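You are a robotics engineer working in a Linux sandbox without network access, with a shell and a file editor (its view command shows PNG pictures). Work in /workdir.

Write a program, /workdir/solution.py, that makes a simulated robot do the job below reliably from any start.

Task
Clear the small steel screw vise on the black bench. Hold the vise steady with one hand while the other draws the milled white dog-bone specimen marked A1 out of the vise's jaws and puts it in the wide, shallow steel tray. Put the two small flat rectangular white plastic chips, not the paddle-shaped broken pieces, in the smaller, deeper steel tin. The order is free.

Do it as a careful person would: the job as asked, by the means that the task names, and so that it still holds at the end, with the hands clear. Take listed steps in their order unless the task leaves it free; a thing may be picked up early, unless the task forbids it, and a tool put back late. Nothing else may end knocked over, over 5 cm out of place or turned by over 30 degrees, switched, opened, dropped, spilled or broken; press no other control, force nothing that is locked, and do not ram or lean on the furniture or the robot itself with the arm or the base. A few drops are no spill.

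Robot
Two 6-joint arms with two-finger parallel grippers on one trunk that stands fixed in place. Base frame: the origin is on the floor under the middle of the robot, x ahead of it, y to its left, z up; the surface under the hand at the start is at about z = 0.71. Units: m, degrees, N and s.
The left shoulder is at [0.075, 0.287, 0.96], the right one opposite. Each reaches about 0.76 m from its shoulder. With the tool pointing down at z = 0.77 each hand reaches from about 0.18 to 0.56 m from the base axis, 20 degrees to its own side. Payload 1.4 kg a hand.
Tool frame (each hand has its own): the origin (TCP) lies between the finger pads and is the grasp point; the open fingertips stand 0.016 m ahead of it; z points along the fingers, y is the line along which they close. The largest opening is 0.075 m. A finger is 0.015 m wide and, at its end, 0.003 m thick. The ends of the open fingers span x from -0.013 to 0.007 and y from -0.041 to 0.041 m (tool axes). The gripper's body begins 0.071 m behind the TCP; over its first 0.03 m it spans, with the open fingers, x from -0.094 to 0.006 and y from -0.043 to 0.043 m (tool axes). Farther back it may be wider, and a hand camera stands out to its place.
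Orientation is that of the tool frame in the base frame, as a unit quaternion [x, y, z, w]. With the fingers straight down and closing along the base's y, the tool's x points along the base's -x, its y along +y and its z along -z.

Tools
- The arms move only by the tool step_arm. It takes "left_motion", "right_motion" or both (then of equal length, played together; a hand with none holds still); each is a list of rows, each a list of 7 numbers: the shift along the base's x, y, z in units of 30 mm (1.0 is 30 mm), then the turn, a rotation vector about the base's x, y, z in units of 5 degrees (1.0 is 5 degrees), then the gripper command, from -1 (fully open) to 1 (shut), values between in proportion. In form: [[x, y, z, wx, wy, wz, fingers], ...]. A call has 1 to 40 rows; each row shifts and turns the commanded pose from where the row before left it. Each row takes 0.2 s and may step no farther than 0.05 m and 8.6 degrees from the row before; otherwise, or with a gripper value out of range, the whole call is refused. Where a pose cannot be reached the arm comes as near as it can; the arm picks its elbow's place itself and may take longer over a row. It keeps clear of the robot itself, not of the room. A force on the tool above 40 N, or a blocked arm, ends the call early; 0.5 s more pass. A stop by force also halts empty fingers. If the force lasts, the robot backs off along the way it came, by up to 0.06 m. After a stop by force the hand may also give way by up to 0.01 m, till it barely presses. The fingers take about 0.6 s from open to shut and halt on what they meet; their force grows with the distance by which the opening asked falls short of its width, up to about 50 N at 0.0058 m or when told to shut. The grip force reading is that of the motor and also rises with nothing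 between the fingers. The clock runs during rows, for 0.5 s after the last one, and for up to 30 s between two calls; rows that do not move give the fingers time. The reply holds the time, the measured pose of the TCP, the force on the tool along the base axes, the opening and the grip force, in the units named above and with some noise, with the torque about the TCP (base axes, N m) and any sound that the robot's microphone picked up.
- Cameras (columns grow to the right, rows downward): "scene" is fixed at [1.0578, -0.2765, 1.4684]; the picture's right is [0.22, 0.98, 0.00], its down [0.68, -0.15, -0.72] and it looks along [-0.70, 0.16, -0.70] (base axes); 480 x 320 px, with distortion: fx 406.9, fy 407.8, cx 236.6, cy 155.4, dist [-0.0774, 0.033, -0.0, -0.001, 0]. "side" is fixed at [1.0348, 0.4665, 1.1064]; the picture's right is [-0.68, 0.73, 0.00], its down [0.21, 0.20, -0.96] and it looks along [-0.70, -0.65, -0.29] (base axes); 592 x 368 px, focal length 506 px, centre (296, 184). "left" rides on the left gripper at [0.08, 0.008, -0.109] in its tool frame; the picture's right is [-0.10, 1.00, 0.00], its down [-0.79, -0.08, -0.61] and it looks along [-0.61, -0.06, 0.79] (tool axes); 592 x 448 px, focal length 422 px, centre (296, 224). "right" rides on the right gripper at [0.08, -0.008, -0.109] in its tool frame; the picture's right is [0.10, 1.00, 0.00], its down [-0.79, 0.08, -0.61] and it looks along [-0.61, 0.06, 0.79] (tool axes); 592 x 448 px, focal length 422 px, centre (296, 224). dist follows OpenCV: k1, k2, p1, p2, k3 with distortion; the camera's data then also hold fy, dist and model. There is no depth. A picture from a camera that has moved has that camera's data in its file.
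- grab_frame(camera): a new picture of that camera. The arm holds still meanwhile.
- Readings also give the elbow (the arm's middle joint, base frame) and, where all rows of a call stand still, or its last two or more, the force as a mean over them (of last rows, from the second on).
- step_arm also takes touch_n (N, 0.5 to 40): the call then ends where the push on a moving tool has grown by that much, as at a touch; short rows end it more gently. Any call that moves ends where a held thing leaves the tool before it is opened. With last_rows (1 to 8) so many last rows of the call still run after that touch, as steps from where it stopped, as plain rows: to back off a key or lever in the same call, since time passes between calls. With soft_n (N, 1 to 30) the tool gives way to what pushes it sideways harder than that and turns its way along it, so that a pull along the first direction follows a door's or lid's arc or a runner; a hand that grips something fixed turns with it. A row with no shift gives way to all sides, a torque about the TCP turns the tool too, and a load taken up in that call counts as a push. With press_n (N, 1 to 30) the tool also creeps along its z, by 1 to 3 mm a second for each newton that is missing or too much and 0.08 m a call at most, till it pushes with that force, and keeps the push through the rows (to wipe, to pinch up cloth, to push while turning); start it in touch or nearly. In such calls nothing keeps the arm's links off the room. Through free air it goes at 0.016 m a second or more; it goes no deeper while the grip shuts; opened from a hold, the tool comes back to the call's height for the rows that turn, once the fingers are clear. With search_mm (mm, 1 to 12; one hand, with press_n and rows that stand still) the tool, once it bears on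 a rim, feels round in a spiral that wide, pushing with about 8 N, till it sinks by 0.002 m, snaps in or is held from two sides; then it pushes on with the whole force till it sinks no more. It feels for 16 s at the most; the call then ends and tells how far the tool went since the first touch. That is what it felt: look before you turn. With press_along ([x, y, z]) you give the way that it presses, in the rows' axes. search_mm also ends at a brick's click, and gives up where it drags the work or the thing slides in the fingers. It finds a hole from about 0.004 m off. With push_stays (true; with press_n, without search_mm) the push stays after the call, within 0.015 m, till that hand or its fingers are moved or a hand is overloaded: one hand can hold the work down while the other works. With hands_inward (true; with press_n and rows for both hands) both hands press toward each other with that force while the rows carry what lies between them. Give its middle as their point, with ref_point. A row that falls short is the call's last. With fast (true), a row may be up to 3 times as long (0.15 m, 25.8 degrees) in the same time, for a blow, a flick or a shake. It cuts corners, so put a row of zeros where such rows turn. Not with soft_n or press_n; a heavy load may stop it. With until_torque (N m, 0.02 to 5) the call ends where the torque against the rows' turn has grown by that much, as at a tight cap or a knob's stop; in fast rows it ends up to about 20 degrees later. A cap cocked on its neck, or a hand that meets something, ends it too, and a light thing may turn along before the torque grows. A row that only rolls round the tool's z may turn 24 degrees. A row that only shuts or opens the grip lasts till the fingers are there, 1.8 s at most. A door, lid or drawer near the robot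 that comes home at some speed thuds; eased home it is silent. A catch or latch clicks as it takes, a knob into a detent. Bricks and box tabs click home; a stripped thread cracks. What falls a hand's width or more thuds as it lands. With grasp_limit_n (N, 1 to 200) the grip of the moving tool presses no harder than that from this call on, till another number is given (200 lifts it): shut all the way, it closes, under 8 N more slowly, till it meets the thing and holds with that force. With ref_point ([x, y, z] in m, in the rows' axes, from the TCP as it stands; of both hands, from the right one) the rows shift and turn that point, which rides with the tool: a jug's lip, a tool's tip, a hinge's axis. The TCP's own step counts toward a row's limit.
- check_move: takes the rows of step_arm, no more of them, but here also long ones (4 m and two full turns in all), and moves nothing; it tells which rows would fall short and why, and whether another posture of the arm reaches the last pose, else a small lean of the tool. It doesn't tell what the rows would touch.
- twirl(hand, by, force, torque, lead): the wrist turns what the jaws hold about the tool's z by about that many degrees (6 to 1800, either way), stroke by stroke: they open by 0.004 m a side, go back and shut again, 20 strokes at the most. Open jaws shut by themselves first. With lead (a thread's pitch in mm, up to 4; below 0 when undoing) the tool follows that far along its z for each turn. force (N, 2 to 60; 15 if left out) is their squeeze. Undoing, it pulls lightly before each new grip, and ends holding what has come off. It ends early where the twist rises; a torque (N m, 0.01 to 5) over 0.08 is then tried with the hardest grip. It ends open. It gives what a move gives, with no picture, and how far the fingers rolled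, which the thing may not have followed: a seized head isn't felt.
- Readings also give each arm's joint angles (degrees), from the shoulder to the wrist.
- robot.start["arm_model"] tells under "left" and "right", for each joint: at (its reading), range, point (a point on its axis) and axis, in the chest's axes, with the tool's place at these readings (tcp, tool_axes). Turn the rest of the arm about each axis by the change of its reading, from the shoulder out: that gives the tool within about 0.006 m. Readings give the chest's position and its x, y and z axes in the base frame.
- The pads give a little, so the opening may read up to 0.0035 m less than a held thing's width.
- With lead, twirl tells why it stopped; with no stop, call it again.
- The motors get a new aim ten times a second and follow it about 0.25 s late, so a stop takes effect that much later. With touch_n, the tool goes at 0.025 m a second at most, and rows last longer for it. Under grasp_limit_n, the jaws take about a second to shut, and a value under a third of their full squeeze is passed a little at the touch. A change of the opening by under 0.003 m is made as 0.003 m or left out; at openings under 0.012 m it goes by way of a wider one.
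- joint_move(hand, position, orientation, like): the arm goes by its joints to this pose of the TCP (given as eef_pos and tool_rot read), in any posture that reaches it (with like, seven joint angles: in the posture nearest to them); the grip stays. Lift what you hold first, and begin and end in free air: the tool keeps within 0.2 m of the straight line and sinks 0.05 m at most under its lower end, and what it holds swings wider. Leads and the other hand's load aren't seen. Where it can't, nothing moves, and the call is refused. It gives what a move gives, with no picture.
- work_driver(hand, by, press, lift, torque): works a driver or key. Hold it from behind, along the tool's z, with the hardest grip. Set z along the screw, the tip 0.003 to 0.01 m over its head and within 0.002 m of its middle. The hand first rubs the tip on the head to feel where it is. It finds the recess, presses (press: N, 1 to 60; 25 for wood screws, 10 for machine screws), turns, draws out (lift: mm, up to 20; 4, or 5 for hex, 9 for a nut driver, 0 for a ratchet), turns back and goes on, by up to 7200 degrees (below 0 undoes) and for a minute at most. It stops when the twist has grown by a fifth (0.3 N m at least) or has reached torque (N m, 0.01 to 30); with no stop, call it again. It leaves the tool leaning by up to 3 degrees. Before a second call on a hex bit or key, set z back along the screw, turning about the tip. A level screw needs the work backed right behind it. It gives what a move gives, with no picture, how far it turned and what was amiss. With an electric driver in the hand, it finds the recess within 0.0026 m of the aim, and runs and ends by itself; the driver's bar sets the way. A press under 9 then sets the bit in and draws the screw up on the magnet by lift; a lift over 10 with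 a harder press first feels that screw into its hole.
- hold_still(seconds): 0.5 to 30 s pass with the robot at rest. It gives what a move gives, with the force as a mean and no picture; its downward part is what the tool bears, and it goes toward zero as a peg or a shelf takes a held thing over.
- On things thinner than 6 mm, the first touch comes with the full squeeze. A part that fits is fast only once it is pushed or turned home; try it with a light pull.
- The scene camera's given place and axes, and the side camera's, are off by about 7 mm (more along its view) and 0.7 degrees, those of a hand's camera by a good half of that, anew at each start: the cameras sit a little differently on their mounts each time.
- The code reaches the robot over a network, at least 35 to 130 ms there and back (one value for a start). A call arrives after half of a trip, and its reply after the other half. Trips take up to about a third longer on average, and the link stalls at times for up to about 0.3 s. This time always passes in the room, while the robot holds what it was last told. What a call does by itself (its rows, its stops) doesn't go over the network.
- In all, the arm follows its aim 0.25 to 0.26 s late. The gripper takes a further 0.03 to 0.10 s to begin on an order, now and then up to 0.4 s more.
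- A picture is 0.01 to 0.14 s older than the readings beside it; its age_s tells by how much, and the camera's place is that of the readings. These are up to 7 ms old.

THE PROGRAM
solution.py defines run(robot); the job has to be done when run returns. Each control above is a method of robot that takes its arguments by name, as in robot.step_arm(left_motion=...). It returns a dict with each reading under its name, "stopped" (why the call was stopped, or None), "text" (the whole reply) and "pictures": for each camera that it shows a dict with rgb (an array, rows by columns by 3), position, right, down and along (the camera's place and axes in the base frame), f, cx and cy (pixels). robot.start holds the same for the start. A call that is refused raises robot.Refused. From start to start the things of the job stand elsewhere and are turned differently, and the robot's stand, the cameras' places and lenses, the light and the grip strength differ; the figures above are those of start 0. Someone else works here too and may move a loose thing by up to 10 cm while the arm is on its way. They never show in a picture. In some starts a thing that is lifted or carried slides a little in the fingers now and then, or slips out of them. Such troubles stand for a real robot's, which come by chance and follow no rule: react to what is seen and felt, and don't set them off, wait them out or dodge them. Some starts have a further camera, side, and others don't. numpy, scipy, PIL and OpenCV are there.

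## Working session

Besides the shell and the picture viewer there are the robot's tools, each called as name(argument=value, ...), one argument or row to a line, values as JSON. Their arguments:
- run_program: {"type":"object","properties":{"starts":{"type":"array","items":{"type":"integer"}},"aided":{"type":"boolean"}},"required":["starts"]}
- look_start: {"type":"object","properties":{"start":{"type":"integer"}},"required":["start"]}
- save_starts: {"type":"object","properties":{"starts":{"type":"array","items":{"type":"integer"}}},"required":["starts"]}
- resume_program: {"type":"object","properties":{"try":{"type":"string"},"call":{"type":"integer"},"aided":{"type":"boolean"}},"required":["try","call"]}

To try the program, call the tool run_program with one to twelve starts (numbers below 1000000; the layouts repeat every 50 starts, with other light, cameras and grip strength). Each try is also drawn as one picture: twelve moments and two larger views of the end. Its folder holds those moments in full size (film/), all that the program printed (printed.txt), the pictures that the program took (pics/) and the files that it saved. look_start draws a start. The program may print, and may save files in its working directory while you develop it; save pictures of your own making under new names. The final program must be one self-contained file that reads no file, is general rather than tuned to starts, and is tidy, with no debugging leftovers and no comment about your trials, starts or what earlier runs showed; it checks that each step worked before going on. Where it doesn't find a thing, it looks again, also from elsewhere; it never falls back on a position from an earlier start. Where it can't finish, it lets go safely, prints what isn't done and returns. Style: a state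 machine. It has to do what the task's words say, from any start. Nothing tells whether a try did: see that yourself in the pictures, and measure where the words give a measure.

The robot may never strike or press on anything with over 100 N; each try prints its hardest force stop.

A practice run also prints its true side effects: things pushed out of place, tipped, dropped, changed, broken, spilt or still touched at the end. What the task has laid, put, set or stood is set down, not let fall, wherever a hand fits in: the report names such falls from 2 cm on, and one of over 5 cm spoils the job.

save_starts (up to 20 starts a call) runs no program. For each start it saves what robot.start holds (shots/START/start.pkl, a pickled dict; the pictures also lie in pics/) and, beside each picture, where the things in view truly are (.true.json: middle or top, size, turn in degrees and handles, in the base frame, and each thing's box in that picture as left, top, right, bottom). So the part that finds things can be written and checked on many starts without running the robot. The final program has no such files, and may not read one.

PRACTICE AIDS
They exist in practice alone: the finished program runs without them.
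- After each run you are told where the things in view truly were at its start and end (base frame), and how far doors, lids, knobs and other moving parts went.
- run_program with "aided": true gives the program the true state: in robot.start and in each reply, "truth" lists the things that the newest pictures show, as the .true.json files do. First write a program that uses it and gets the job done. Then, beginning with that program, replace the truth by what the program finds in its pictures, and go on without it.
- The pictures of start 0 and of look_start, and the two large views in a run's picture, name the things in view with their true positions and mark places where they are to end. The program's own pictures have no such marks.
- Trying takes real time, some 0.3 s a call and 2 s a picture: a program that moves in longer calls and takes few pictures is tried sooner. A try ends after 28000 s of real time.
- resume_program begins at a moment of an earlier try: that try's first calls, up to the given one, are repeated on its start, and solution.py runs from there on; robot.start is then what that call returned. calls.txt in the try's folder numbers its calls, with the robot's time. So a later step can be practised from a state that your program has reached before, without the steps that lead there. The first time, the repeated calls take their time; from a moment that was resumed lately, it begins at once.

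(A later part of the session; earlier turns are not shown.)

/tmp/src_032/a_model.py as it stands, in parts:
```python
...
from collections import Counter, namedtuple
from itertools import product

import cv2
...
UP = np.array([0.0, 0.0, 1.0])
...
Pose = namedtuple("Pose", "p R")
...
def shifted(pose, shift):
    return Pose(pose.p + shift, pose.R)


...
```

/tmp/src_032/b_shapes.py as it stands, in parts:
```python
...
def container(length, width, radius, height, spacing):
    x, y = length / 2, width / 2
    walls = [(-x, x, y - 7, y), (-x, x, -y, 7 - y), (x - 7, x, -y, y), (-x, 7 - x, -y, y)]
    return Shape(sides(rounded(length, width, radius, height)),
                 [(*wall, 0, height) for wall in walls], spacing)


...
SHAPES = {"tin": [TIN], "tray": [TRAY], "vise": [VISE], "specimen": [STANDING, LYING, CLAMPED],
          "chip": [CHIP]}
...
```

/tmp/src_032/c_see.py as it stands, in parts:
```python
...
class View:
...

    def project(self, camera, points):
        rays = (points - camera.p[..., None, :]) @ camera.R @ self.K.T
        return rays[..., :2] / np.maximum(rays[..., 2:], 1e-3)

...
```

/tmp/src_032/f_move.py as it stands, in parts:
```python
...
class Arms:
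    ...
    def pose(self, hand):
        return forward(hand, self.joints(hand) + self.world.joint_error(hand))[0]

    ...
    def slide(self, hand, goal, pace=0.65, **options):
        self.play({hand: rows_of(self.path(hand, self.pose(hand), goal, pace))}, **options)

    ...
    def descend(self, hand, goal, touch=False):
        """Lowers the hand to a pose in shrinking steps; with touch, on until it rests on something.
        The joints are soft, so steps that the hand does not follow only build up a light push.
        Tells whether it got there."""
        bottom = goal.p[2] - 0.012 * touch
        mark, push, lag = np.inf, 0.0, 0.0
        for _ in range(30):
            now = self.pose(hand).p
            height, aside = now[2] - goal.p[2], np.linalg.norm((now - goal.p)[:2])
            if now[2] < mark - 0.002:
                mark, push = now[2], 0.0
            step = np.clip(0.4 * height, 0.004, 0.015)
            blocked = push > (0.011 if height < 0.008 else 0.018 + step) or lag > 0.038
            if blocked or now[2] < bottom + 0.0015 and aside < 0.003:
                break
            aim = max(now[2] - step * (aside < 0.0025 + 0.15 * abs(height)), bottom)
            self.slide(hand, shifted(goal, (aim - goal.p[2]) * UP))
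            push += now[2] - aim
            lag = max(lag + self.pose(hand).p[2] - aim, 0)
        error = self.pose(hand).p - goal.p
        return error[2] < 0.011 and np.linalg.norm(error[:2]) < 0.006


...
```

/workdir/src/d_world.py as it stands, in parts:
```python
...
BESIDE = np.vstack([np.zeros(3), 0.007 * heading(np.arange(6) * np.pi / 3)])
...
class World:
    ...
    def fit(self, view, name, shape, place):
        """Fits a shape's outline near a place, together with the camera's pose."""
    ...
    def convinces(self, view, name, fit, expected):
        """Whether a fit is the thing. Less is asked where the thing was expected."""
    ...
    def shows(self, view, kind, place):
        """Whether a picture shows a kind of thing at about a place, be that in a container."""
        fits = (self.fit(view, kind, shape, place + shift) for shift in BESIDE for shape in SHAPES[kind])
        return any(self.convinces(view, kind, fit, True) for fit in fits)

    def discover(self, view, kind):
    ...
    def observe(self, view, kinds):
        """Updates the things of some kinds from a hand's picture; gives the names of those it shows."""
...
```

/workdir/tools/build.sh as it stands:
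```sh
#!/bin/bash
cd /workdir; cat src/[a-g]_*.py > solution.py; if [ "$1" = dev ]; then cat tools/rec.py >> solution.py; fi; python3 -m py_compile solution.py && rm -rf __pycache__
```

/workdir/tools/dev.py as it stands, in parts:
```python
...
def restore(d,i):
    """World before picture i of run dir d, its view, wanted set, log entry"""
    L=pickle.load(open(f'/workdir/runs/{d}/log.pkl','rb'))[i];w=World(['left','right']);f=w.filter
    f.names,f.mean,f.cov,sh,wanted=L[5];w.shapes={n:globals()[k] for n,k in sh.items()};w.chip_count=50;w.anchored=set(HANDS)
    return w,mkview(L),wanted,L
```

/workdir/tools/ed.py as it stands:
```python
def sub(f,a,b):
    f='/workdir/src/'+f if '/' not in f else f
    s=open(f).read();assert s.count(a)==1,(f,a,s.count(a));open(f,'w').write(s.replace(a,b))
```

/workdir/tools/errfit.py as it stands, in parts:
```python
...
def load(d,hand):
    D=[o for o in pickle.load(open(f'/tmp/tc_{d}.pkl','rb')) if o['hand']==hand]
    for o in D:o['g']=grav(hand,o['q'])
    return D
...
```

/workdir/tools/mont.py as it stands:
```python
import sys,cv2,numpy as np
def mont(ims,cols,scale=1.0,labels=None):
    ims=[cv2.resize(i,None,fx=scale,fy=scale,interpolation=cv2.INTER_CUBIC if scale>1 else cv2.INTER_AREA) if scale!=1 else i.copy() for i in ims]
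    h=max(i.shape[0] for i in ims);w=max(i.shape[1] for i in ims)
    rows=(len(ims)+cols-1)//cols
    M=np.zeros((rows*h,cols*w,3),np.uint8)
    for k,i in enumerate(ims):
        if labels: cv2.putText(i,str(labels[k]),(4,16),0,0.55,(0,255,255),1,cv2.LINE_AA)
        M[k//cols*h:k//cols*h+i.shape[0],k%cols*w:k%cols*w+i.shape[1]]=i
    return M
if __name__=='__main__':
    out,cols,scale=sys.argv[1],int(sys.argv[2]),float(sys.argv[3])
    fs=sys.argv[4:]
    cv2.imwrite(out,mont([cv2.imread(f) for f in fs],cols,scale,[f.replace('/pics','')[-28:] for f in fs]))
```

View /workdir/v/a.png

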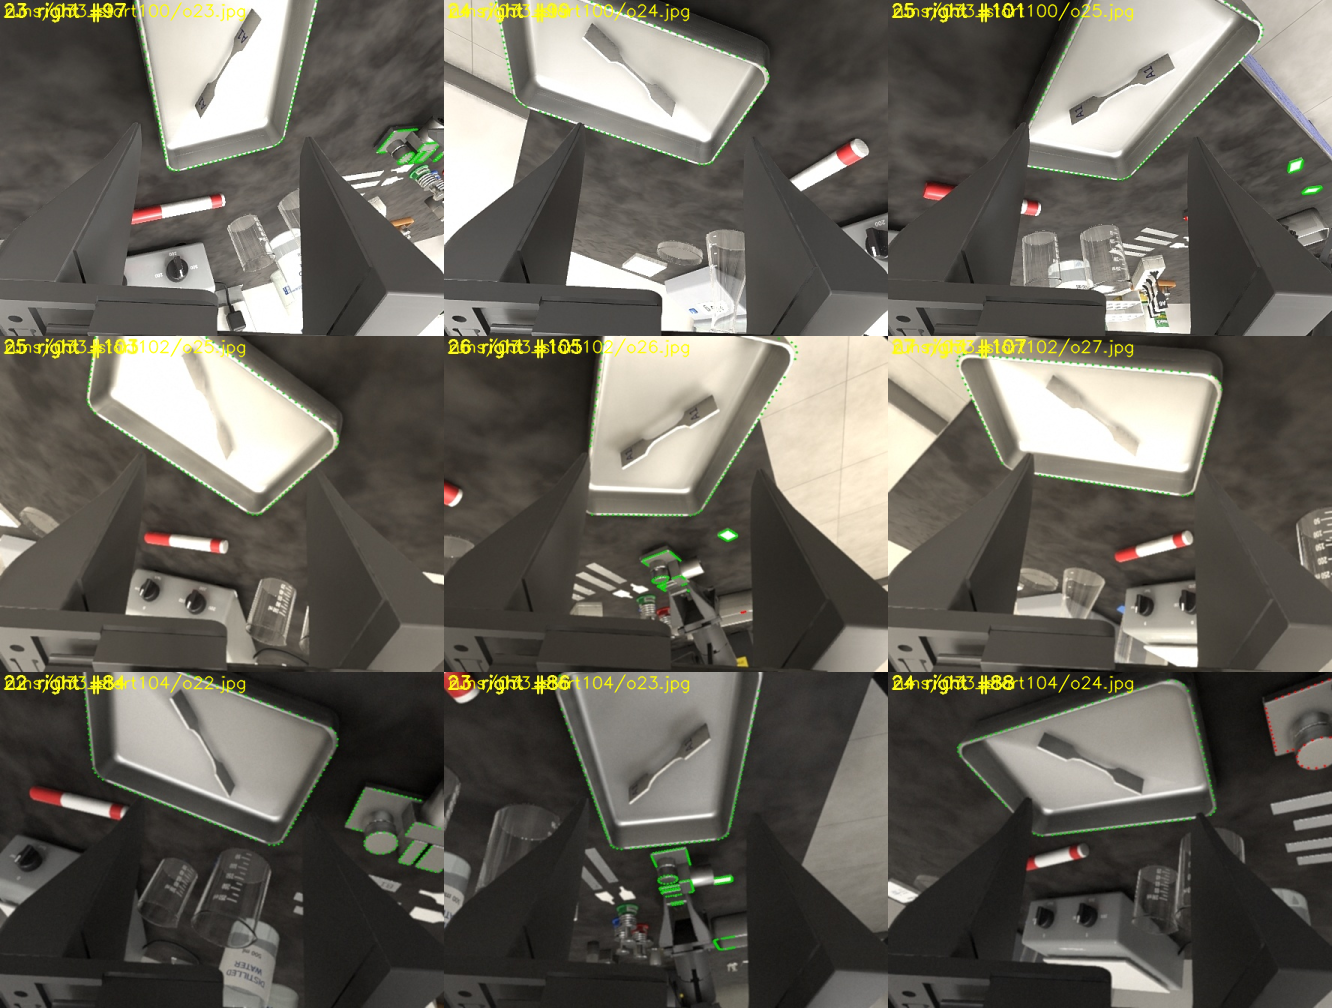

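```bash
cd /workdir && awk '/STATE take specimen/&&!d{f=1} f{print substr($0,1,150)} /STATE put/&&f{f=0;d=1}' runs/033_start101/dev.txt | tail -22; awk '/STATE take chip/&&!d{f=1} f{print substr($0,1,150)} /STATE put/&&f{f=0;d=1}' runs/033_start103/dev.txt | tail -19; cat tools/dev.py
```

```text
   PIC 20 #58 right -vise -tray chip 1[581 67 84]i1e(1 -8 -1) specimen[619 -12 356]i6e(-0 -9 0) -tin -chip 2  0.4s
   PLAN grip right specimen (580 -11 18.4 y2 l10 t28) s1.4/1.2/1.2 w2 o22 c3.2 sp25 0.5s
      #59 130s r n3 d[-1.5  4.9  2.3] -> (581 -14 66.1 y1 l10 t28) w22.3 g0 F[-6. -4.  0.]  
      #60 131s r n2 d[ -1.    2.9 -14.9] -> (583 -10 56.2 y2 l11 t28) w22.3 g0 F[ 1. -0.  3.]  
      #61 132s r n2 d[ -2.7  -1.2 -15.2] -> (578 -11 37.0 y1 l10 t27) w22.3 g0 F[-7. -4.  0.]  
      #62 133s r n2 d[ 1.7 -0.1 -7.2] -> (581 -10 30.2 y2 l10 t28) w22.3 g0 F[-6. -4.  2.]  
      #63 134s r n2 d[-0.9 -1.3 -4.8] -> (581 -11 27.7 y2 l11 t28) w22.3 g0 F[-10.  -5.   3.]  
      #64 134s r n2 d[-0.8  0.1 -4. ] -> (580 -10 25.0 y2 l11 t28) w22.3 g0 F[-4. -2.  2.]  
      #65 136s r n2 d[-0.2 -0.8 -4. ] -> (579 -11 20.4 y2 l10 t28) w22.3 g0 F[-8. -4.  2.]  
      #66 136s r n2 d[ 1.   0.1 -1.9] -> (580 -11 20.0 y2 l10 t28) w22.3 g0 F[-8. -5.  3.]  
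      #67 137s r n2 d[ 0.4  0.7 -1.5] -> (583 -9 20.2 y2 l11 t28) w22.3 g0 F[-1. -0.  3.]  
      #68 138s r n2 d[-2.8 -1.6 -0.1] -> (583 -9 20.3 y2 l11 t28) w22.1 g0 F[5. 2. 2.]  
      #69 139s r n2 d[-2.7 -1.7 -0.2] -> (583 -10 20.4 y2 l11 t28) w22.1 g0 F[3. 2. 1.]  
      #70 140s r n2 d[-2.8 -0.8 -0.2] -> (581 -10 20.2 y2 l10 t28) w22.1 g0 F[-2. -0.  2.]  
      #71 141s r n2 d[-0.7 -0.5 -1.9] -> (581 -10 20.2 y2 l11 t28) w22.1 g0 F[7. 4. 2.]  
      #72 142s r n2 d[-0.8 -1.  -1.9] -> (581 -10 20.2 y2 l11 t28) w22.1 g0 F[6. 4. 1.]  
      #73 143s r n2 d[-0.8 -0.7 -1.9] -> (579 -11 19.7 y2 l11 t28) w22.1 g0 F[-6. -4.  2.]  
      #74 146s r n3 d[0. 0. 0.] -> (575 -12 18.4 y2 l10 t27) w1.7 g20 F[2. 2. 3.]  
      #75 147s r n3 d[-0.1 -0.1 19.9] -> (570 -15 20.4 y1 l10 t25) w1.7 g21 F[ 5.  4. -2.]  
      #76 148s r n4 d[ 4.6  2.8 40.2] -> (568 -17 51.1 y1 l9 t24) w1.7 g20 F[-2. -0. -2.]  
      #77 150s r n6 d[ 6.9  4.7 84.4] -> (580 -11 147.2 y2 l11 t28) w1.7 g20 F[1. 0. 0.]  
STATE put specimen right #77
   PLAN grip left chip 1 (590 174 16.2 y-63 l0 t24) s1.4/1.2/1.2 w18 o38 c0.4 sp28 0.4s
      #109 223s l n3 d[ 5.6 -3.6 14.9] -> (590 175 65.1 y-63 l0 t24) w39.4 g0 F[ 4. -2. -2.]  
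      #110 224s l n2 d[ -0.1  -0.9 -14.9] -> (597 172 64.5 y-63 l1 t25) w39.4 g0 F[4. 0. 0.]  
      #111 225s l n2 d[ -6.5   1.5 -14.8] -> (589 174 50.2 y-63 l-0 t24) w39.4 g0 F[-14.   1.   1.]  
      #112 226s l n2 d[  1.6  -0.4 -13.6] -> (592 173 39.4 y-63 l0 t24) w39.4 g0 F[ 0. -0.  0.]  
      #113 227s l n2 d[-1.4  1.  -9.2] -> (590 173 32.0 y-63 l0 t24) w39.4 g0 F[ 0. -0.  2.]  
      #114 228s l n2 d[ 0.4  0.4 -6.3] -> (588 174 23.7 y-63 l-0 t24) w39.4 g0 F[-4.  0.  1.]  
      #115 229s l n2 d[ 2.2 -0.3 -4. ] -> (589 174 18.4 y-63 l-1 t24) w39.4 g0 F[-7.  2.  1.]  
      #116 230s l n2 d[ 1.7 -0.1 -4.1] -> (593 173 18.1 y-63 l1 t24) w39.4 g0 F[ 3. -2.  3.]  
      #117 231s l n2 d[-3.   0.3  0.1] -> (593 174 18.3 y-63 l1 t24) w39.3 g0 F[-3.  1.  2.]  
      #118 232s l n2 d[-2.9 -0.2  0.1] -> (593 173 18.1 y-63 l0 t24) w39.4 g0 F[-6.  1.  3.]  
      #119 233s l n2 d[-2.4  0.5 -3.9] -> (593 173 18.1 y-63 l0 t24) w39.3 g0 F[ 2. -0.  3.]  
      #120 234s l n2 d[-2.3  0.5 -3.9] -> (593 173 17.9 y-63 l0 t24) w39.4 g0 F[-0.  1.  4.]  
      #121 237s l n3 d[0. 0. 0.] -> (592 174 17.8 y-63 l0 t24) w17.1 g17 F[0. 0. 5.]  
      #122 238s l n3 d[0. 0. 0.] -> (592 174 17.7 y-63 l0 t24) w16.8 g51 F[-0.  1.  4.]  
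      #123 239s l n3 d[ 0.1 -0.  19.9] -> (588 174 18.8 y-63 l-1 t23) w16.8 g51 F[ 2. -0.  0.]  
      #124 241s l n4 d[ 4.1 -0.8 39.8] -> (582 176 50.0 y-63 l-2 t23) w16.8 g51 F[ 0. -1. -2.]  
      #125 242s l n6 d[11.6 -2.1 84.7] -> (595 173 141.0 y-63 l1 t24) w16.8 g51 F[ 5. -1. -1.]  
STATE put chip 1 left #125
import sys,pickle,glob,time;sys.path.insert(0,'/workdir/tools')
exec(''.join(open(f).read() for f in sorted(glob.glob('/workdir/src/[a-y]_*.py'))))
from mont import mont
np.set_printoptions(precision=3,suppress=True,linewidth=220)
def mkview(L):
    r,c,p=L[:3]
    J={h:inverse(h,Pose(np.array(r[h+'_eef_pos']),Rotation.from_quat(r[h+'_tool_rot']).as_matrix()))[0] for h in HANDS}
    v=View(c,p,J,{h:r[h+'_grip_width'] for h in HANDS});v.rgb=p['rgb'];return v
KIND={'lower grip':'vise','steel sample tray':'tray','scrap tin':'tin','plastic offcut':'chip','dog-bone specimen':'specimen'}
def tplaces(T):
    out=[]
    for t in T or []:
        k=KIND.get(t['name'])
        if not k:continue
        c=np.array(t['centre'][:2]);y=t['yaw']*DEG
        if k=='vise':y+=np.pi/2
        if k=='specimen':
            o=[u for u in T if u['name']=='specimen half']
            if o:d=np.array(o[0]['centre'][:2])-c;y=np.arctan2(d[1],d[0]);c=c+d/2
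            else:y=y+np.pi/2 if t['tilt']>45 else y+np.pi;c=c+.025*heading(np.array(y))[:2]
        out.append((k,np.r_[c,y]))
    return out
def canvas(v):
    im=cv2.cvtColor(np.clip(v.gray,0,255).astype(np.uint8),cv2.COLOR_GRAY2BGR);im[v.free==0,0]=110;return im
def drawfit(im,w,v,f,label=''):
    cam=w.camera(v,f.mean);th=Thing(f.shape,on_bench(f.mean[-4:-1]));o,_=w.visible(v,th,'')
    U=v.project(cam,to_base(th.pose,o[0]))
    for u,s,m in zip(U,f.shown,f.matched):
        if s:cv2.circle(im,(int(u[0]*8),int(u[1]*8)),9,(0,220,0) if m else (0,0,255),-1,cv2.LINE_AA,3)
    if label:cv2.putText(im,label,tuple(int(a) for a in U.mean(0)),0,.45,(0,255,255),1,cv2.LINE_AA)
def restore(d,i):
    """World before picture i of run dir d, its view, wanted set, log entry"""
    L=pickle.load(open(f'/workdir/runs/{d}/log.pkl','rb'))[i];w=World(['left','right']);f=w.filter
    f.names,f.mean,f.cov,sh,wanted=L[5];w.shapes={n:globals()[k] for n,k in sh.items()};w.chip_count=50;w.anchored=set(HANDS)
    return w,mkview(L),wanted,L
```

```bash
cd /workdir && python3 - <<'E'
exec(open('/workdir/tools/ed.py').read())
sub('f_move.py','''        mark, push, lag = np.inf, 0.0, 0.0
        for _ in range(30):
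            now = self.pose(hand).p
            height, aside = now[2] - goal.p[2], np.linalg.norm((now - goal.p)[:2])
            if now[2] < mark - 0.002:
                mark, push = now[2], 0.0
            step = np.clip(0.4 * height, 0.004, 0.015)
            blocked = push > (0.011 if height < 0.008 else 0.018 + step) or lag > 0.038
            if blocked or now[2] < bottom + 0.0015 and aside < 0.003:
                break
            aim = max(now[2] - step * (aside < 0.0025 + 0.15 * abs(height)), bottom)
            self.slide(hand, shifted(goal, (aim - goal.p[2]) * UP))
            push += now[2] - aim
            lag = max(lag + self.pose(hand).p[2] - aim, 0)
''','''        mark, push, lag = np.inf, np.zeros(3), 0.0
        for _ in range(30):
            now = self.pose(hand).p
            if now[2] < mark - 0.002:
                mark, push = now[2], np.zeros(3)
            move = (goal.p - now) * [1, 1, 0] * (np.linalg.norm(push[:2]) < 0.007)
            height, aside = now[2] - goal.p[2], np.linalg.norm(move)
            step = np.clip(0.4 * height, 0.004, 0.015)
            blocked = -push[2] > (0.011 if height < 0.008 else 0.018 + step) or lag > 0.038
            if blocked or now[2] < bottom + 0.0015 and aside < 0.003:
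                break
            move[2] = max(-step * (aside < 0.0025 + 0.15 * abs(height)), bottom - now[2])
            self.slide(hand, Pose(now + move, goal.R))
            push += move
            lag = max(lag + self.pose(hand).p[2] - now[2] - move[2], 0)
''')
sub('c_see.py','''    def project(self, camera, points):
''','''    def negative(self):
        view = copy(self)
        view.gray = 255 - self.gray
        return view

    def project(self, camera, points):
''')
sub('a_model.py','''from itertools import product
''','''from copy import copy
from itertools import product
''')
sub('d_world.py','''        """Whether a picture shows a kind of thing at about a place, be that in a container."""
        fits = (self.fit(view, kind, shape, place + shift) for shift in BESIDE for shape in SHAPES[kind])
        return any(self.convinces(view, kind, fit, True) for fit in fits)
''','''        """Whether a picture shows a kind of thing at about a place in a container, where it may
        look lighter or darker than the steel."""
        return any(self.convinces(version, kind, self.fit(version, kind, shape, place + shift), True)
                   for shift, shape, version in product(BESIDE, SHAPES[kind], (view, view.negative())))
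''')
E
cat > tools/showtest.py <<'E'
exec(open('/workdir/tools/dev.py').read())
import re
for d in sorted(sum([glob.glob('/workdir/runs/'+p) for p in sys.argv[1:]],[])):
    d=d.split('/')[-1];out=''
    LOG=pickle.load(open(f'/workdir/runs/{d}/log.pkl','rb'))
    lines=open(f'/workdir/runs/{d}/dev.txt').read().split('\n');pl=None;st=''
    puts=[]
    for k,l in enumerate(lines):
        if l.startswith('STATE'):st=l.split()[1]
        if 'PIC' in l:i=int(l.split()[1])
        if 'PIC' in l and st=='put':lastput=i
        m=re.match(r'\s+SHOWS (\w+) (\w+) \[(.*)\]',l)
        if m:
            w,v,wanted,L=restore(d,i);w.observe(v,wanted);place=np.array(m[3].split(),float)
            t=time.time();r=w.shows(v,m[1],place);t=time.time()-t
            w,v,wanted,L=restore(d,lastput);w.observe(v,wanted);r0=w.shows(v,m[1],place)
            out+=f' {m[1][0]}{i}:{m[2][0]}>{str(r)[0]}'+('(FP)' if r0 else '')
    print(d,out,'%.1fs'%t)
E
python3 tools/showtest.py '033*' '032*'
```

```text
032_start51  s24:T>T c29:T>T c35:T>T 0.0s
032_start52  s28:T>T c33:T>T c38:F>F c39:T>T 0.0s
032_start63  s26:T>T c31:T>T 0.0s
032_start69  s29:T>T c34:F>F c35:F>F c36:T>T c39:F>F c40:F>F c41:T>T 0.0s
033_start100  s23:F>T s24:F>T s25:F>T c28:T>T c31:F>F c32:T>T 0.0s
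033_start101  s22:F>T s23:F>T s24:F>T c27:T>T c30:T>T 0.0s
033_start102  s25:F>T s26:F>T s27:F>T c30:T>T c33:T>T 0.0s
033_start103  s26:F>T s27:F>T s28:F>T c31:T>T c58:T>T 0.0s
033_start104  s22:F>T s23:F>T s24:F>T c27:F>F c28:T>T c31:F>F c32:T>T 0.0s
033_start106  s33:F>T s34:T>T c37:T>T c40:T>T 0.0s
033_start107  s25:F>T s26:F>T s27:F>T c30:T>T c33:T>T 0.0s
033_start108  s30:T>T c33:F>F c34:F>F c35:T>T c38:F>F c39:F>F c40:T>T 0.0s
```

```bash
cd /workdir && tools/build.sh dev
```

```text
(no output)
```

run_program(
  starts=[109,110,111,112,113,114,115,116,117,118],
  aided=true,
)

```text
start 109: the program ran to its end; ended at 340 s after 202 calls; force stops 0; side effects: none; picture: runs/034_start109/film.png
truly, at the start (base frame, m): lower grip middle [0.557, -0.003, 0.732], turned -90.0 degrees; dog-bone specimen middle [0.644, -0.001, 0.721], turned -94.0 degrees; steel sample tray middle [0.482, -0.257, 0.727], turned -45.0 degrees; plastic offcut middle [0.482, 0.081, 0.712], turned 87.0 degrees; scrap tin middle [0.573, 0.289, 0.735], turned 55.0 degrees; plastic offcut middle [0.46, 0.167, 0.712], turned 138.0 degrees; lower grip jaw middle [0.58, 0.012, 0.739], slid to 0.002 (shut 0.0, open 0.006); lower grip clamp screw middle [0.579, 0.077, 0.74], turned to 480.0 degrees (shut 0.0, open 1320.0); green buffer plunger middle [0.68, 0.137, 0.764], slid to -0.0 (shut 0.0, open 0.019); red buffer plunger middle [0.688, 0.25, 0.764], slid to -0.0 (shut 0.0, open 0.019); spring buffer middle [0.68, 0.137, 0.73], turned -68.0 degrees; blue buffer plunger middle [0.708, 0.197, 0.764], slid to -0.0 (shut 0.0, open 0.019); spring buffer middle [0.688, 0.25, 0.73], turned -104.0 degrees; first strip end middle [0.67, -0.046, 0.711], turned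 to 0.0 degrees (shut 0.0, open 90.0); spent specimen piece middle [0.665, 0.075, 0.711], turned -180.0 degrees; aluminium strip middle [0.67, 0.004, 0.711], turned -90.0 degrees
truly, at the end (base frame, m): lower grip middle [0.562, -0.003, 0.732], turned -86.0 degrees; dog-bone specimen middle [0.459, -0.251, 0.724], turned -96.0 degrees; steel sample tray middle [0.482, -0.257, 0.727], turned -45.0 degrees; plastic offcut middle [0.587, 0.299, 0.718], turned 73.0 degrees; scrap tin middle [0.573, 0.289, 0.735], turned 55.0 degrees; plastic offcut middle [0.573, 0.284, 0.716], turned 147.0 degrees
truly, parts that move: lower grip jaw slides from 0 (shut) to 6 (open) mm: 2 at the start, 2 to 2 on the way, 2 at the end; lower grip clamp screw turns from 0 (shut) to 1320 (open) degrees: 480 at the start, 477.7 to 480.1 on the way, 477.7 at the end; green buffer plunger slides from 0 (shut) to 19 (open) mm: -0 at the start, -0 to -0 on the way, -0 at the end; red buffer plunger slides from 0 (shut) to 19 (open) mm: -0 at the start, -0 to -0 on the way, -0 at the end; blue buffer plunger slides from 0 (shut) to 19 (open) mm: -0 at the start, -0 to -0 on the way, -0 at the end; first strip end turns from 0 (shut) to 90 (open) degrees: 0 at the start, 0 to 0 on the way, 0 at the end; small spanner jaw slides from 0 (shut) to 12 (open) mm: -0 at the start, -0 to -0 on the way, -0 at the end; second strip end turns from 0 (shut) to 90 (open) degrees: 0 at the start, 0 to 0 on the way, 0 at the end

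start 110: the program ran to its end; ended at 333 s after 193 calls; force stops 0; side effects: none; picture: runs/034_start110/film.png
truly, at the start (base frame, m): lower grip middle [0.507, -0.003, 0.732], turned -90.0 degrees; dog-bone specimen middle [0.594, -0.001, 0.721], turned -94.0 degrees; steel sample tray middle [0.445, -0.373, 0.727], turned -6.0 degrees; plastic offcut middle [0.422, 0.141, 0.712], turned -26.0 degrees; scrap tin middle [0.462, 0.243, 0.735], turned -70.0 degrees; plastic offcut middle [0.45, 0.096, 0.712], turned -129.0 degrees; lower grip clamp screw middle [0.529, 0.077, 0.74], turned to 480.0 degrees (shut 0.0, open 1320.0); lower grip jaw middle [0.53, 0.012, 0.739], slid to 0.002 (shut 0.0, open 0.006); green buffer plunger middle [0.63, 0.137, 0.764], slid to -0.0 (shut 0.0, open 0.019); spent specimen piece middle [0.615, 0.075, 0.711], turned 180.0 degrees; spring buffer middle [0.63, 0.137, 0.73], turned -68.0 degrees; red buffer plunger middle [0.638, 0.25, 0.764], slid to -0.0 (shut 0.0, open 0.019); aluminium strip middle [0.62, 0.004, 0.711], turned -90.0 degrees; blue buffer plunger middle [0.658, 0.197, 0.764], slid to -0.0 (shut 0.0, open 0.019); spent specimen piece middle [0.65, 0.085, 0.711], turned 5.0 degrees; first strip end middle [0.62, -0.046, 0.711], turned to 0.0 degrees (shut 0.0, open 90.0)
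truly, at the end (base frame, m): lower grip middle [0.506, -0.003, 0.732], turned -91.0 degrees; dog-bone specimen middle [0.418, -0.368, 0.724], turned -101.0 degrees; steel sample tray middle [0.445, -0.373, 0.727], turned -6.0 degrees; plastic offcut middle [0.451, 0.261, 0.716], turned 90.0 degrees; scrap tin middle [0.462, 0.243, 0.735], turned -70.0 degrees; plastic offcut middle [0.461, 0.236, 0.716], turned -161.0 degrees; specimen half middle [0.467, -0.378, 0.724], turned -101.0 degrees; emergency stop knob middle [0.508, 0.771, 0.855], turned to -0.0 degrees (shut 0.0, open 45.0)
truly, parts that move: lower grip clamp screw turns from 0 (shut) to 1320 (open) degrees: 480 at the start, 480 to 480 on the way, 480 at the end; lower grip jaw slides from 0 (shut) to 6 (open) mm: 2 at the start, 2 to 2 on the way, 2 at the end; green buffer plunger slides from 0 (shut) to 19 (open) mm: -0 at the start, -0 to -0 on the way, -0 at the end; red buffer plunger slides from 0 (shut) to 19 (open) mm: -0 at the start, -0 to -0 on the way, -0 at the end; blue buffer plunger slides from 0 (shut) to 19 (open) mm: -0 at the start, -0 to -0 on the way, -0 at the end; first strip end turns from 0 (shut) to 90 (open) degrees: 0 at the start, 0 to 0 on the way, 0 at the end; emergency stop knob turns from 0 (shut) to 45 (open) degrees: -0 at the start, -0 to -0 on the way, -0 at the end; small spanner jaw slides from 0 (shut) to 12 (open) mm: -0 at the start, -0 to -0 on the way, -0 at the end

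start 111: the program ran to its end; ended at 355 s after 185 calls; force stops 0; side effects: none; picture: runs/034_start111/film.png
truly, at the start (base frame, m): lower grip middle [0.557, -0.003, 0.732], turned -90.0 degrees; dog-bone specimen middle [0.644, -0.001, 0.721], turned -94.0 degrees; steel sample tray middle [0.498, -0.213, 0.727], turned 97.0 degrees; plastic offcut middle [0.466, 0.093, 0.712], turned 73.0 degrees; scrap tin middle [0.475, 0.287, 0.735], turned 174.0 degrees; plastic offcut middle [0.477, 0.214, 0.712], turned 66.0 degrees; lower grip clamp screw middle [0.579, 0.077, 0.74], turned to 480.0 degrees (shut 0.0, open 1320.0); lower grip jaw middle [0.58, 0.012, 0.739], slid to 0.002 (shut 0.0, open 0.006); red buffer plunger middle [0.688, 0.25, 0.764], slid to -0.0 (shut 0.0, open 0.019); green buffer plunger middle [0.68, 0.137, 0.764], slid to -0.0 (shut 0.0, open 0.019); spring buffer middle [0.688, 0.25, 0.73], turned -104.0 degrees; blue buffer plunger middle [0.708, 0.197, 0.764], slid to -0.0 (shut 0.0, open 0.019); spring buffer middle [0.68, 0.137, 0.73], turned -68.0 degrees; spring buffer middle [0.708, 0.197, 0.73], turned -81.0 degrees; spent specimen piece middle [0.665, 0.075, 0.711], turned -180.0 degrees; upper platen middle [0.712, 0.345, 0.731], turned -90.0 degrees
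truly, at the end (base frame, m): lower grip middle [0.557, -0.003, 0.732], turned -89.0 degrees; dog-bone specimen middle [0.48, -0.228, 0.724], turned -39.0 degrees; steel sample tray middle [0.498, -0.213, 0.727], turned 97.0 degrees; plastic offcut middle [0.477, 0.291, 0.716], turned -107.0 degrees; scrap tin middle [0.475, 0.287, 0.735], turned 174.0 degrees; plastic offcut middle [0.458, 0.294, 0.716], turned -109.0 degrees
truly, parts that move: lower grip clamp screw turns from 0 (shut) to 1320 (open) degrees: 480 at the start, 480 to 480.1 on the way, 480.1 at the end; lower grip jaw slides from 0 (shut) to 6 (open) mm: 2 at the start, 2 to 2 on the way, 2 at the end; red buffer plunger slides from 0 (shut) to 19 (open) mm: -0 at the start, -0 to -0 on the way, -0 at the end; green buffer plunger slides from 0 (shut) to 19 (open) mm: -0 at the start, -0 to -0 on the way, -0 at the end; blue buffer plunger slides from 0 (shut) to 19 (open) mm: -0 at the start, -0 to -0 on the way, -0 at the end; small spanner jaw slides from 0 (shut) to 12 (open) mm: -0 at the start, -0 to -0 on the way, -0 at the end; first strip end turns from 0 (shut) to 90 (open) degrees: 0 at the start, 0 to 0 on the way, 0 at the end; second strip end turns from 0 (shut) to 90 (open) degrees: 0 at the start, 0 to 0 on the way, 0 at the end

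start 112: the program ran to its end; ended at 338 s after 198 calls; force stops 0; side effects: none; picture: runs/034_start112/film.png
truly, at the start (base frame, m): lower grip middle [0.507, -0.003, 0.732], turned -90.0 degrees; dog-bone specimen middle [0.594, -0.001, 0.721], turned -94.0 degrees; steel sample tray middle [0.449, -0.228, 0.727], turned -51.0 degrees; plastic offcut middle [0.528, 0.159, 0.712], turned -39.0 degrees; scrap tin middle [0.404, 0.212, 0.735], turned -82.0 degrees; plastic offcut middle [0.489, 0.104, 0.712], turned 118.0 degrees; lower grip clamp screw middle [0.529, 0.077, 0.74], turned to 480.0 degrees (shut 0.0, open 1320.0); lower grip jaw middle [0.53, 0.012, 0.739], slid to 0.002 (shut 0.0, open 0.006); green buffer plunger middle [0.63, 0.137, 0.764], slid to -0.0 (shut 0.0, open 0.019); red buffer plunger middle [0.638, 0.25, 0.764], slid to -0.0 (shut 0.0, open 0.019); blue buffer plunger middle [0.658, 0.197, 0.764], slid to -0.0 (shut 0.0, open 0.019); spring buffer middle [0.63, 0.137, 0.73], turned -68.0 degrees; spring buffer middle [0.638, 0.25, 0.73], turned -104.0 degrees; spring buffer middle [0.658, 0.197, 0.73], turned -81.0 degrees; spent specimen piece middle [0.615, 0.075, 0.711], turned 180.0 degrees; spent specimen piece middle [0.65, 0.085, 0.711], turned 5.0 degrees
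truly, at the end (base frame, m): lower grip middle [0.505, -0.008, 0.732], turned -92.0 degrees; dog-bone specimen middle [0.424, -0.233, 0.724], turned -96.0 degrees; steel sample tray middle [0.449, -0.228, 0.727], turned -51.0 degrees; plastic offcut middle [0.404, 0.209, 0.716], turned 4.0 degrees; scrap tin middle [0.404, 0.212, 0.735], turned -82.0 degrees; plastic offcut middle [0.407, 0.236, 0.716], turned -168.0 degrees; emergency stop knob middle [0.508, 0.771, 0.855], turned to -0.0 degrees (shut 0.0, open 45.0); small spanner middle [0.441, 0.801, 0.714], turned -86.0 degrees; specimen half middle [0.473, -0.238, 0.724], turned -96.0 degrees
truly, parts that move: lower grip clamp screw turns from 0 (shut) to 1320 (open) degrees: 480 at the start, 480 to 480.1 on the way, 480.1 at the end; lower grip jaw slides from 0 (shut) to 6 (open) mm: 2 at the start, 2 to 2 on the way, 2 at the end; green buffer plunger slides from 0 (shut) to 19 (open) mm: -0 at the start, -0 to -0 on the way, -0 at the end; red buffer plunger slides from 0 (shut) to 19 (open) mm: -0 at the start, -0 to -0 on the way, -0 at the end; blue buffer plunger slides from 0 (shut) to 19 (open) mm: -0 at the start, -0 to -0 on the way, -0 at the end; emergency stop knob turns from 0 (shut) to 45 (open) degrees: -0 at the start, -0 to -0 on the way, -0 at the end; first strip end turns from 0 (shut) to 90 (open) degrees: 0 at the start, 0 to 0 on the way, 0 at the end; small spanner jaw slides from 0 (shut) to 12 (open) mm: -0 at the start, -0 to -0 on the way, -0 at the end

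start 113: the program ran to its end; ended at 288 s after 174 calls; force stops 0; side effects: none; picture: runs/034_start113/film.png
truly, at the start (base frame, m): lower grip middle [0.557, -0.003, 0.732], turned -90.0 degrees; dog-bone specimen middle [0.644, -0.001, 0.721], turned -94.0 degrees; steel sample tray middle [0.526, -0.291, 0.727], turned -97.0 degrees; plastic offcut middle [0.397, 0.04, 0.712], turned 49.0 degrees; scrap tin middle [0.519, 0.243, 0.735], turned -75.0 degrees; plastic offcut middle [0.529, 0.113, 0.712], turned -126.0 degrees; lower grip clamp screw middle [0.579, 0.077, 0.74], turned to 480.0 degrees (shut 0.0, open 1320.0); lower grip jaw middle [0.58, 0.012, 0.739], slid to 0.002 (shut 0.0, open 0.006); green buffer plunger middle [0.68, 0.137, 0.764], slid to -0.0 (shut 0.0, open 0.019); spring buffer middle [0.68, 0.137, 0.73], turned -68.0 degrees
truly, at the end (base frame, m): lower grip middle [0.557, -0.003, 0.732], turned -89.0 degrees; dog-bone specimen middle [0.507, -0.303, 0.724], turned -54.0 degrees; steel sample tray middle [0.526, -0.291, 0.727], turned -97.0 degrees; plastic offcut middle [0.519, 0.234, 0.716], turned 10.0 degrees; scrap tin middle [0.519, 0.243, 0.735], turned -75.0 degrees; plastic offcut middle [0.513, 0.264, 0.716], turned -166.0 degrees
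truly, parts that move: lower grip clamp screw turns from 0 (shut) to 1320 (open) degrees: 480 at the start, 478.9 to 480 on the way, 478.9 at the end; lower grip jaw slides from 0 (shut) to 6 (open) mm: 2 at the start, 2 to 2 on the way, 2 at the end; green buffer plunger slides from 0 (shut) to 19 (open) mm: -0 at the start, -0 to -0 on the way, -0 at the end; small spanner jaw slides from 0 (shut) to 12 (open) mm: -0 at the start, -0 to -0 on the way, -0 at the end; first strip end turns from 0 (shut) to 90 (open) degrees: 0 at the start, 0 to 0 on the way, 0 at the end; second strip end turns from 0 (shut) to 90 (open) degrees: 0 at the start, 0 to 0 on the way, 0 at the end; blue buffer plunger slides from 0 (shut) to 19 (open) mm: -0 at the start, -0 to -0 on the way, -0 at the end; red buffer plunger slides from 0 (shut) to 19 (open) mm: -0 at the start, -0 to -0 on the way, -0 at the end

start 114: the program ran to its end; ended at 290 s after 167 calls; force stops 0; side effects: none; picture: runs/034_start114/film.png
truly, at the start (base frame, m): lower grip middle [0.557, -0.003, 0.732], turned -90.0 degrees; dog-bone specimen middle [0.644, -0.001, 0.721], turned -94.0 degrees; steel sample tray middle [0.572, -0.352, 0.727], turned -89.0 degrees; plastic offcut middle [0.458, 0.012, 0.712], turned -97.0 degrees; scrap tin middle [0.476, 0.226, 0.735], turned -123.0 degrees; plastic offcut middle [0.65, 0.195, 0.712], turned 162.0 degrees; lower grip clamp screw middle [0.579, 0.077, 0.74], turned to 480.0 degrees (shut 0.0, open 1320.0); lower grip jaw middle [0.58, 0.012, 0.739], slid to 0.002 (shut 0.0, open 0.006)
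truly, at the end (base frame, m): lower grip middle [0.557, -0.003, 0.732], turned -89.0 degrees; dog-bone specimen middle [0.555, -0.339, 0.724], turned -134.0 degrees; steel sample tray middle [0.572, -0.352, 0.727], turned -89.0 degrees; plastic offcut middle [0.471, 0.218, 0.716], turned -29.0 degrees; scrap tin middle [0.476, 0.226, 0.735], turned -123.0 degrees; plastic offcut middle [0.487, 0.242, 0.716], turned 157.0 degrees
truly, parts that move: lower grip clamp screw turns from 0 (shut) to 1320 (open) degrees: 480 at the start, 480 to 480.2 on the way, 480.2 at the end; lower grip jaw slides from 0 (shut) to 6 (open) mm: 2 at the start, 2 to 2 on the way, 2 at the end; small spanner jaw slides from 0 (shut) to 12 (open) mm: -0 at the start, -0 to -0 on the way, -0 at the end; small spanner thumb screw turns from 0 (shut) to 1440 (open) degrees: 0 at the start, 0 to 0 on the way, 0 at the end; green buffer plunger slides from 0 (shut) to 19 (open) mm: -0 at the start, -0 to -0 on the way, -0 at the end; first strip end turns from 0 (shut) to 90 (open) degrees: 0 at the start, 0 to 0 on the way, 0 at the end; second strip end turns from 0 (shut) to 90 (open) degrees: 0 at the start, 0 to 0 on the way, 0 at the end; blue buffer plunger slides from 0 (shut) to 19 (open) mm: -0 at the start, -0 to -0 on the way, -0 at the end

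start 115: the program ran to its end; ended at 301 s after 176 calls; force stops 0; side effects: none; picture: runs/034_start115/film.png
truly, at the start (base frame, m): lower grip middle [0.507, -0.003, 0.732], turned -90.0 degrees; dog-bone specimen middle [0.594, -0.001, 0.721], turned -94.0 degrees; steel sample tray middle [0.468, -0.316, 0.727], turned 108.0 degrees; plastic offcut middle [0.397, 0.232, 0.712], turned 121.0 degrees; scrap tin middle [0.506, 0.146, 0.735], turned -72.0 degrees; plastic offcut middle [0.409, 0.185, 0.712], turned -166.0 degrees; lower grip clamp screw middle [0.529, 0.077, 0.74], turned to 480.0 degrees (shut 0.0, open 1320.0); lower grip jaw middle [0.53, 0.012, 0.739], slid to 0.002 (shut 0.0, open 0.006); green buffer plunger middle [0.63, 0.137, 0.764], slid to -0.0 (shut 0.0, open 0.019); red buffer plunger middle [0.638, 0.25, 0.764], slid to -0.0 (shut 0.0, open 0.019); spring buffer middle [0.63, 0.137, 0.73], turned -68.0 degrees; blue buffer plunger middle [0.658, 0.197, 0.764], slid to -0.0 (shut 0.0, open 0.019); spent specimen piece middle [0.615, 0.075, 0.711], turned 180.0 degrees; spring buffer middle [0.638, 0.25, 0.73], turned -104.0 degrees; spring buffer middle [0.658, 0.197, 0.73], turned -81.0 degrees; spent specimen piece middle [0.65, 0.085, 0.711], turned 5.0 degrees
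truly, at the end (base frame, m): lower grip middle [0.507, -0.003, 0.732], turned -90.0 degrees; dog-bone specimen middle [0.446, -0.31, 0.724], turned -115.0 degrees; steel sample tray middle [0.468, -0.316, 0.727], turned 108.0 degrees; plastic offcut middle [0.51, 0.127, 0.716], turned -160.0 degrees; scrap tin middle [0.506, 0.146, 0.735], turned -72.0 degrees; plastic offcut middle [0.501, 0.154, 0.716], turned -171.0 degrees; specimen half middle [0.491, -0.331, 0.724], turned -115.0 degrees; small spanner middle [0.441, 0.801, 0.714], turned -86.0 degrees
truly, parts that move: lower grip clamp screw turns from 0 (shut) to 1320 (open) degrees: 480 at the start, 480 to 480.1 on the way, 480 at the end; lower grip jaw slides from 0 (shut) to 6 (open) mm: 2 at the start, 2 to 2 on the way, 2 at the end; green buffer plunger slides from 0 (shut) to 19 (open) mm: -0 at the start, -0 to -0 on the way, -0 at the end; red buffer plunger slides from 0 (shut) to 19 (open) mm: -0 at the start, -0 to -0 on the way, -0 at the end; blue buffer plunger slides from 0 (shut) to 19 (open) mm: -0 at the start, -0 to -0 on the way, -0 at the end; first strip end turns from 0 (shut) to 90 (open) degrees: 0 at the start, 0 to 0 on the way, 0 at the end; second strip end turns from 0 (shut) to 90 (open) degrees: 0 at the start, 0 to 0 on the way, 0 at the end; small spanner jaw slides from 0 (shut) to 12 (open) mm: -0 at the start, -0 to -0 on the way, -0 at the end

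start 116: the program ran to its end; ended at 344 s after 205 calls; force stops 0; side effects: none; picture: runs/034_start116/film.png
truly, at the start (base frame, m): lower grip middle [0.557, -0.053, 0.732], turned -90.0 degrees; dog-bone specimen middle [0.644, -0.051, 0.721], turned -94.0 degrees; steel sample tray middle [0.505, -0.307, 0.727], turned -32.0 degrees; plastic offcut middle [0.597, 0.097, 0.712], turned -145.0 degrees; scrap tin middle [0.574, 0.203, 0.735], turned -115.0 degrees; plastic offcut middle [0.468, 0.029, 0.712], turned -24.0 degrees; lower grip clamp screw middle [0.579, 0.027, 0.74], turned to 480.0 degrees (shut 0.0, open 1320.0); lower grip jaw middle [0.58, -0.038, 0.739], slid to 0.002 (shut 0.0, open 0.006); green buffer plunger middle [0.68, 0.087, 0.764], slid to -0.0 (shut 0.0, open 0.019); first strip end middle [0.67, -0.096, 0.711], turned to 0.0 degrees (shut 0.0, open 90.0); medium lab beaker middle [0.71, -0.19, 0.757], turned -80.0 degrees; aluminium strip middle [0.67, -0.046, 0.711], turned -90.0 degrees; spring buffer middle [0.68, 0.087, 0.73], turned -68.0 degrees; red buffer plunger middle [0.688, 0.2, 0.764], slid to -0.0 (shut 0.0, open 0.019); spent specimen piece middle [0.665, 0.025, 0.711], turned 180.0 degrees; blue buffer plunger middle [0.708, 0.147, 0.764], slid to -0.0 (shut 0.0, open 0.019)
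truly, at the end (base frame, m): lower grip middle [0.554, -0.067, 0.732], turned -90.0 degrees; dog-bone specimen middle [0.486, -0.304, 0.724], turned -92.0 degrees; steel sample tray middle [0.505, -0.307, 0.727], turned -32.0 degrees; plastic offcut middle [0.586, 0.223, 0.716], turned 163.0 degrees; scrap tin middle [0.574, 0.203, 0.735], turned -115.0 degrees; plastic offcut middle [0.57, 0.203, 0.716], turned -23.0 degrees; small spanner middle [0.491, 0.751, 0.714], turned -86.0 degrees; specimen half middle [0.536, -0.305, 0.724], turned -92.0 degrees
truly, parts that move: lower grip clamp screw turns from 0 (shut) to 1320 (open) degrees: 480 at the start, 478.5 to 480 on the way, 478.5 at the end; lower grip jaw slides from 0 (shut) to 6 (open) mm: 2 at the start, 2 to 2 on the way, 2 at the end; green buffer plunger slides from 0 (shut) to 19 (open) mm: -0 at the start, -0 to -0 on the way, -0 at the end; first strip end turns from 0 (shut) to 90 (open) degrees: 0 at the start, 0 to 0 on the way, 0 at the end; red buffer plunger slides from 0 (shut) to 19 (open) mm: -0 at the start, -0 to -0 on the way, -0 at the end; blue buffer plunger slides from 0 (shut) to 19 (open) mm: -0 at the start, -0 to -0 on the way, -0 at the end; second strip end turns from 0 (shut) to 90 (open) degrees: 0 at the start, 0 to 0 on the way, 0 at the end; third strip end turns from 0 (shut) to 90 (open) degrees: 0 at the start, 0 to 0 on the way, 0 at the end

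start 117: the program ran to its end; ended at 278 s after 174 calls; force stops 0; side effects: none; picture: runs/034_start117/film.png
truly, at the start (base frame, m): lower grip middle [0.507, -0.053, 0.732], turned -90.0 degrees; dog-bone specimen middle [0.594, -0.051, 0.721], turned -94.0 degrees; steel sample tray middle [0.484, -0.339, 0.727], turned 122.0 degrees; plastic offcut middle [0.398, 0.103, 0.712], turned 166.0 degrees; scrap tin middle [0.495, 0.318, 0.735], turned 107.0 degrees; plastic offcut middle [0.581, 0.147, 0.712], turned -58.0 degrees; lower grip clamp screw middle [0.529, 0.027, 0.74], turned to 480.0 degrees (shut 0.0, open 1320.0); lower grip jaw middle [0.53, -0.038, 0.739], slid to 0.002 (shut 0.0, open 0.006); green buffer plunger middle [0.63, 0.087, 0.764], slid to -0.0 (shut 0.0, open 0.019); red buffer plunger middle [0.638, 0.2, 0.764], slid to -0.0 (shut 0.0, open 0.019); spring buffer middle [0.63, 0.087, 0.73], turned -68.0 degrees; blue buffer plunger middle [0.658, 0.147, 0.764], slid to -0.0 (shut 0.0, open 0.019); spent specimen piece middle [0.615, 0.025, 0.711], turned 180.0 degrees; spring buffer middle [0.638, 0.2, 0.73], turned -104.0 degrees; spring buffer middle [0.658, 0.147, 0.73], turned -81.0 degrees; aluminium strip middle [0.62, -0.046, 0.711], turned -90.0 degrees
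truly, at the end (base frame, m): lower grip middle [0.507, -0.052, 0.732], turned -91.0 degrees; dog-bone specimen middle [0.454, -0.331, 0.724], turned -101.0 degrees; steel sample tray middle [0.484, -0.339, 0.727], turned 122.0 degrees; plastic offcut middle [0.486, 0.34, 0.718], turned -167.0 degrees; scrap tin middle [0.495, 0.318, 0.735], turned 107.0 degrees; plastic offcut middle [0.499, 0.319, 0.716], turned -77.0 degrees; specimen half middle [0.503, -0.341, 0.724], turned -101.0 degrees; small spanner middle [0.441, 0.751, 0.714], turned -86.0 degrees; steel tommy bar middle [0.458, 0.768, 0.713], turned -91.0 degrees
truly, parts that move: lower grip clamp screw turns from 0 (shut) to 1320 (open) degrees: 480 at the start, 480 to 480 on the way, 480 at the end; lower grip jaw slides from 0 (shut) to 6 (open) mm: 2 at the start, 2 to 2 on the way, 2 at the end; green buffer plunger slides from 0 (shut) to 19 (open) mm: -0 at the start, -0 to -0 on the way, -0 at the end; red buffer plunger slides from 0 (shut) to 19 (open) mm: -0 at the start, -0 to -0 on the way, -0 at the end; blue buffer plunger slides from 0 (shut) to 19 (open) mm: -0 at the start, -0 to -0 on the way, -0 at the end; first strip end turns from 0 (shut) to 90 (open) degrees: 0 at the start, 0 to 0 on the way, 0 at the end; second strip end turns from 0 (shut) to 90 (open) degrees: 0 at the start, 0 to 0 on the way, 0 at the end; small spanner jaw slides from 0 (shut) to 12 (open) mm: -0 at the start, -0 to -0 on the way, -0 at the end

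start 118: the program ran to its end; ended at 361 s after 208 calls; force stops 0; side effects: none; picture: runs/034_start118/film.png
truly, at the start (base frame, m): lower grip middle [0.557, 0.047, 0.732], turned -90.0 degrees; dog-bone specimen middle [0.644, 0.049, 0.721], turned -94.0 degrees; steel sample tray middle [0.464, -0.231, 0.727], turned -109.0 degrees; plastic offcut middle [0.47, 0.033, 0.712], turned -32.0 degrees; scrap tin middle [0.516, 0.284, 0.735], turned -179.0 degrees; plastic offcut middle [0.524, 0.172, 0.712], turned 30.0 degrees; lower grip clamp screw middle [0.579, 0.127, 0.74], turned to 480.0 degrees (shut 0.0, open 1320.0); lower grip jaw middle [0.58, 0.062, 0.739], slid to 0.002 (shut 0.0, open 0.006); green buffer plunger middle [0.68, 0.187, 0.764], slid to -0.0 (shut 0.0, open 0.019); spring buffer middle [0.68, 0.187, 0.73], turned -68.0 degrees; spent specimen piece middle [0.665, 0.125, 0.711], turned 180.0 degrees; red buffer plunger middle [0.688, 0.3, 0.764], slid to -0.0 (shut 0.0, open 0.019); blue buffer plunger middle [0.708, 0.247, 0.764], slid to -0.0 (shut 0.0, open 0.019); spring buffer middle [0.688, 0.3, 0.73], turned -104.0 degrees; aluminium strip middle [0.67, 0.054, 0.711], turned -90.0 degrees; spring buffer middle [0.708, 0.247, 0.73], turned -81.0 degrees
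truly, at the end (base frame, m): lower grip middle [0.562, 0.049, 0.732], turned -90.0 degrees; dog-bone specimen middle [0.448, -0.234, 0.724], turned -61.0 degrees; steel sample tray middle [0.464, -0.231, 0.727], turned -109.0 degrees; plastic offcut middle [0.512, 0.28, 0.716], turned -76.0 degrees; scrap tin middle [0.517, 0.284, 0.735], turned -179.0 degrees; plastic offcut middle [0.538, 0.278, 0.716], turned 17.0 degrees
truly, parts that move: lower grip clamp screw turns from 0 (shut) to 1320 (open) degrees: 480 at the start, 480 to 480.8 on the way, 480.8 at the end; lower grip jaw slides from 0 (shut) to 6 (open) mm: 2 at the start, 2 to 2 on the way, 2 at the end; green buffer plunger slides from 0 (shut) to 19 (open) mm: -0 at the start, -0 to -0 on the way, -0 at the end; red buffer plunger slides from 0 (shut) to 19 (open) mm: -0 at the start, -0 to -0 on the way, -0 at the end; blue buffer plunger slides from 0 (shut) to 19 (open) mm: -0 at the start, -0 to -0 on the way, -0 at the end; first strip end turns from 0 (shut) to 90 (open) degrees: 0 at the start, 0 to 0 on the way, 0 at the end; second strip end turns from 0 (shut) to 90 (open) degrees: 0 at the start, 0 to 0 on the way, 0 at the end; third strip end turns from 0 (shut) to 90 (open) degrees: 0 at the start, 0 to 0 on the way, 0 at the end
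```

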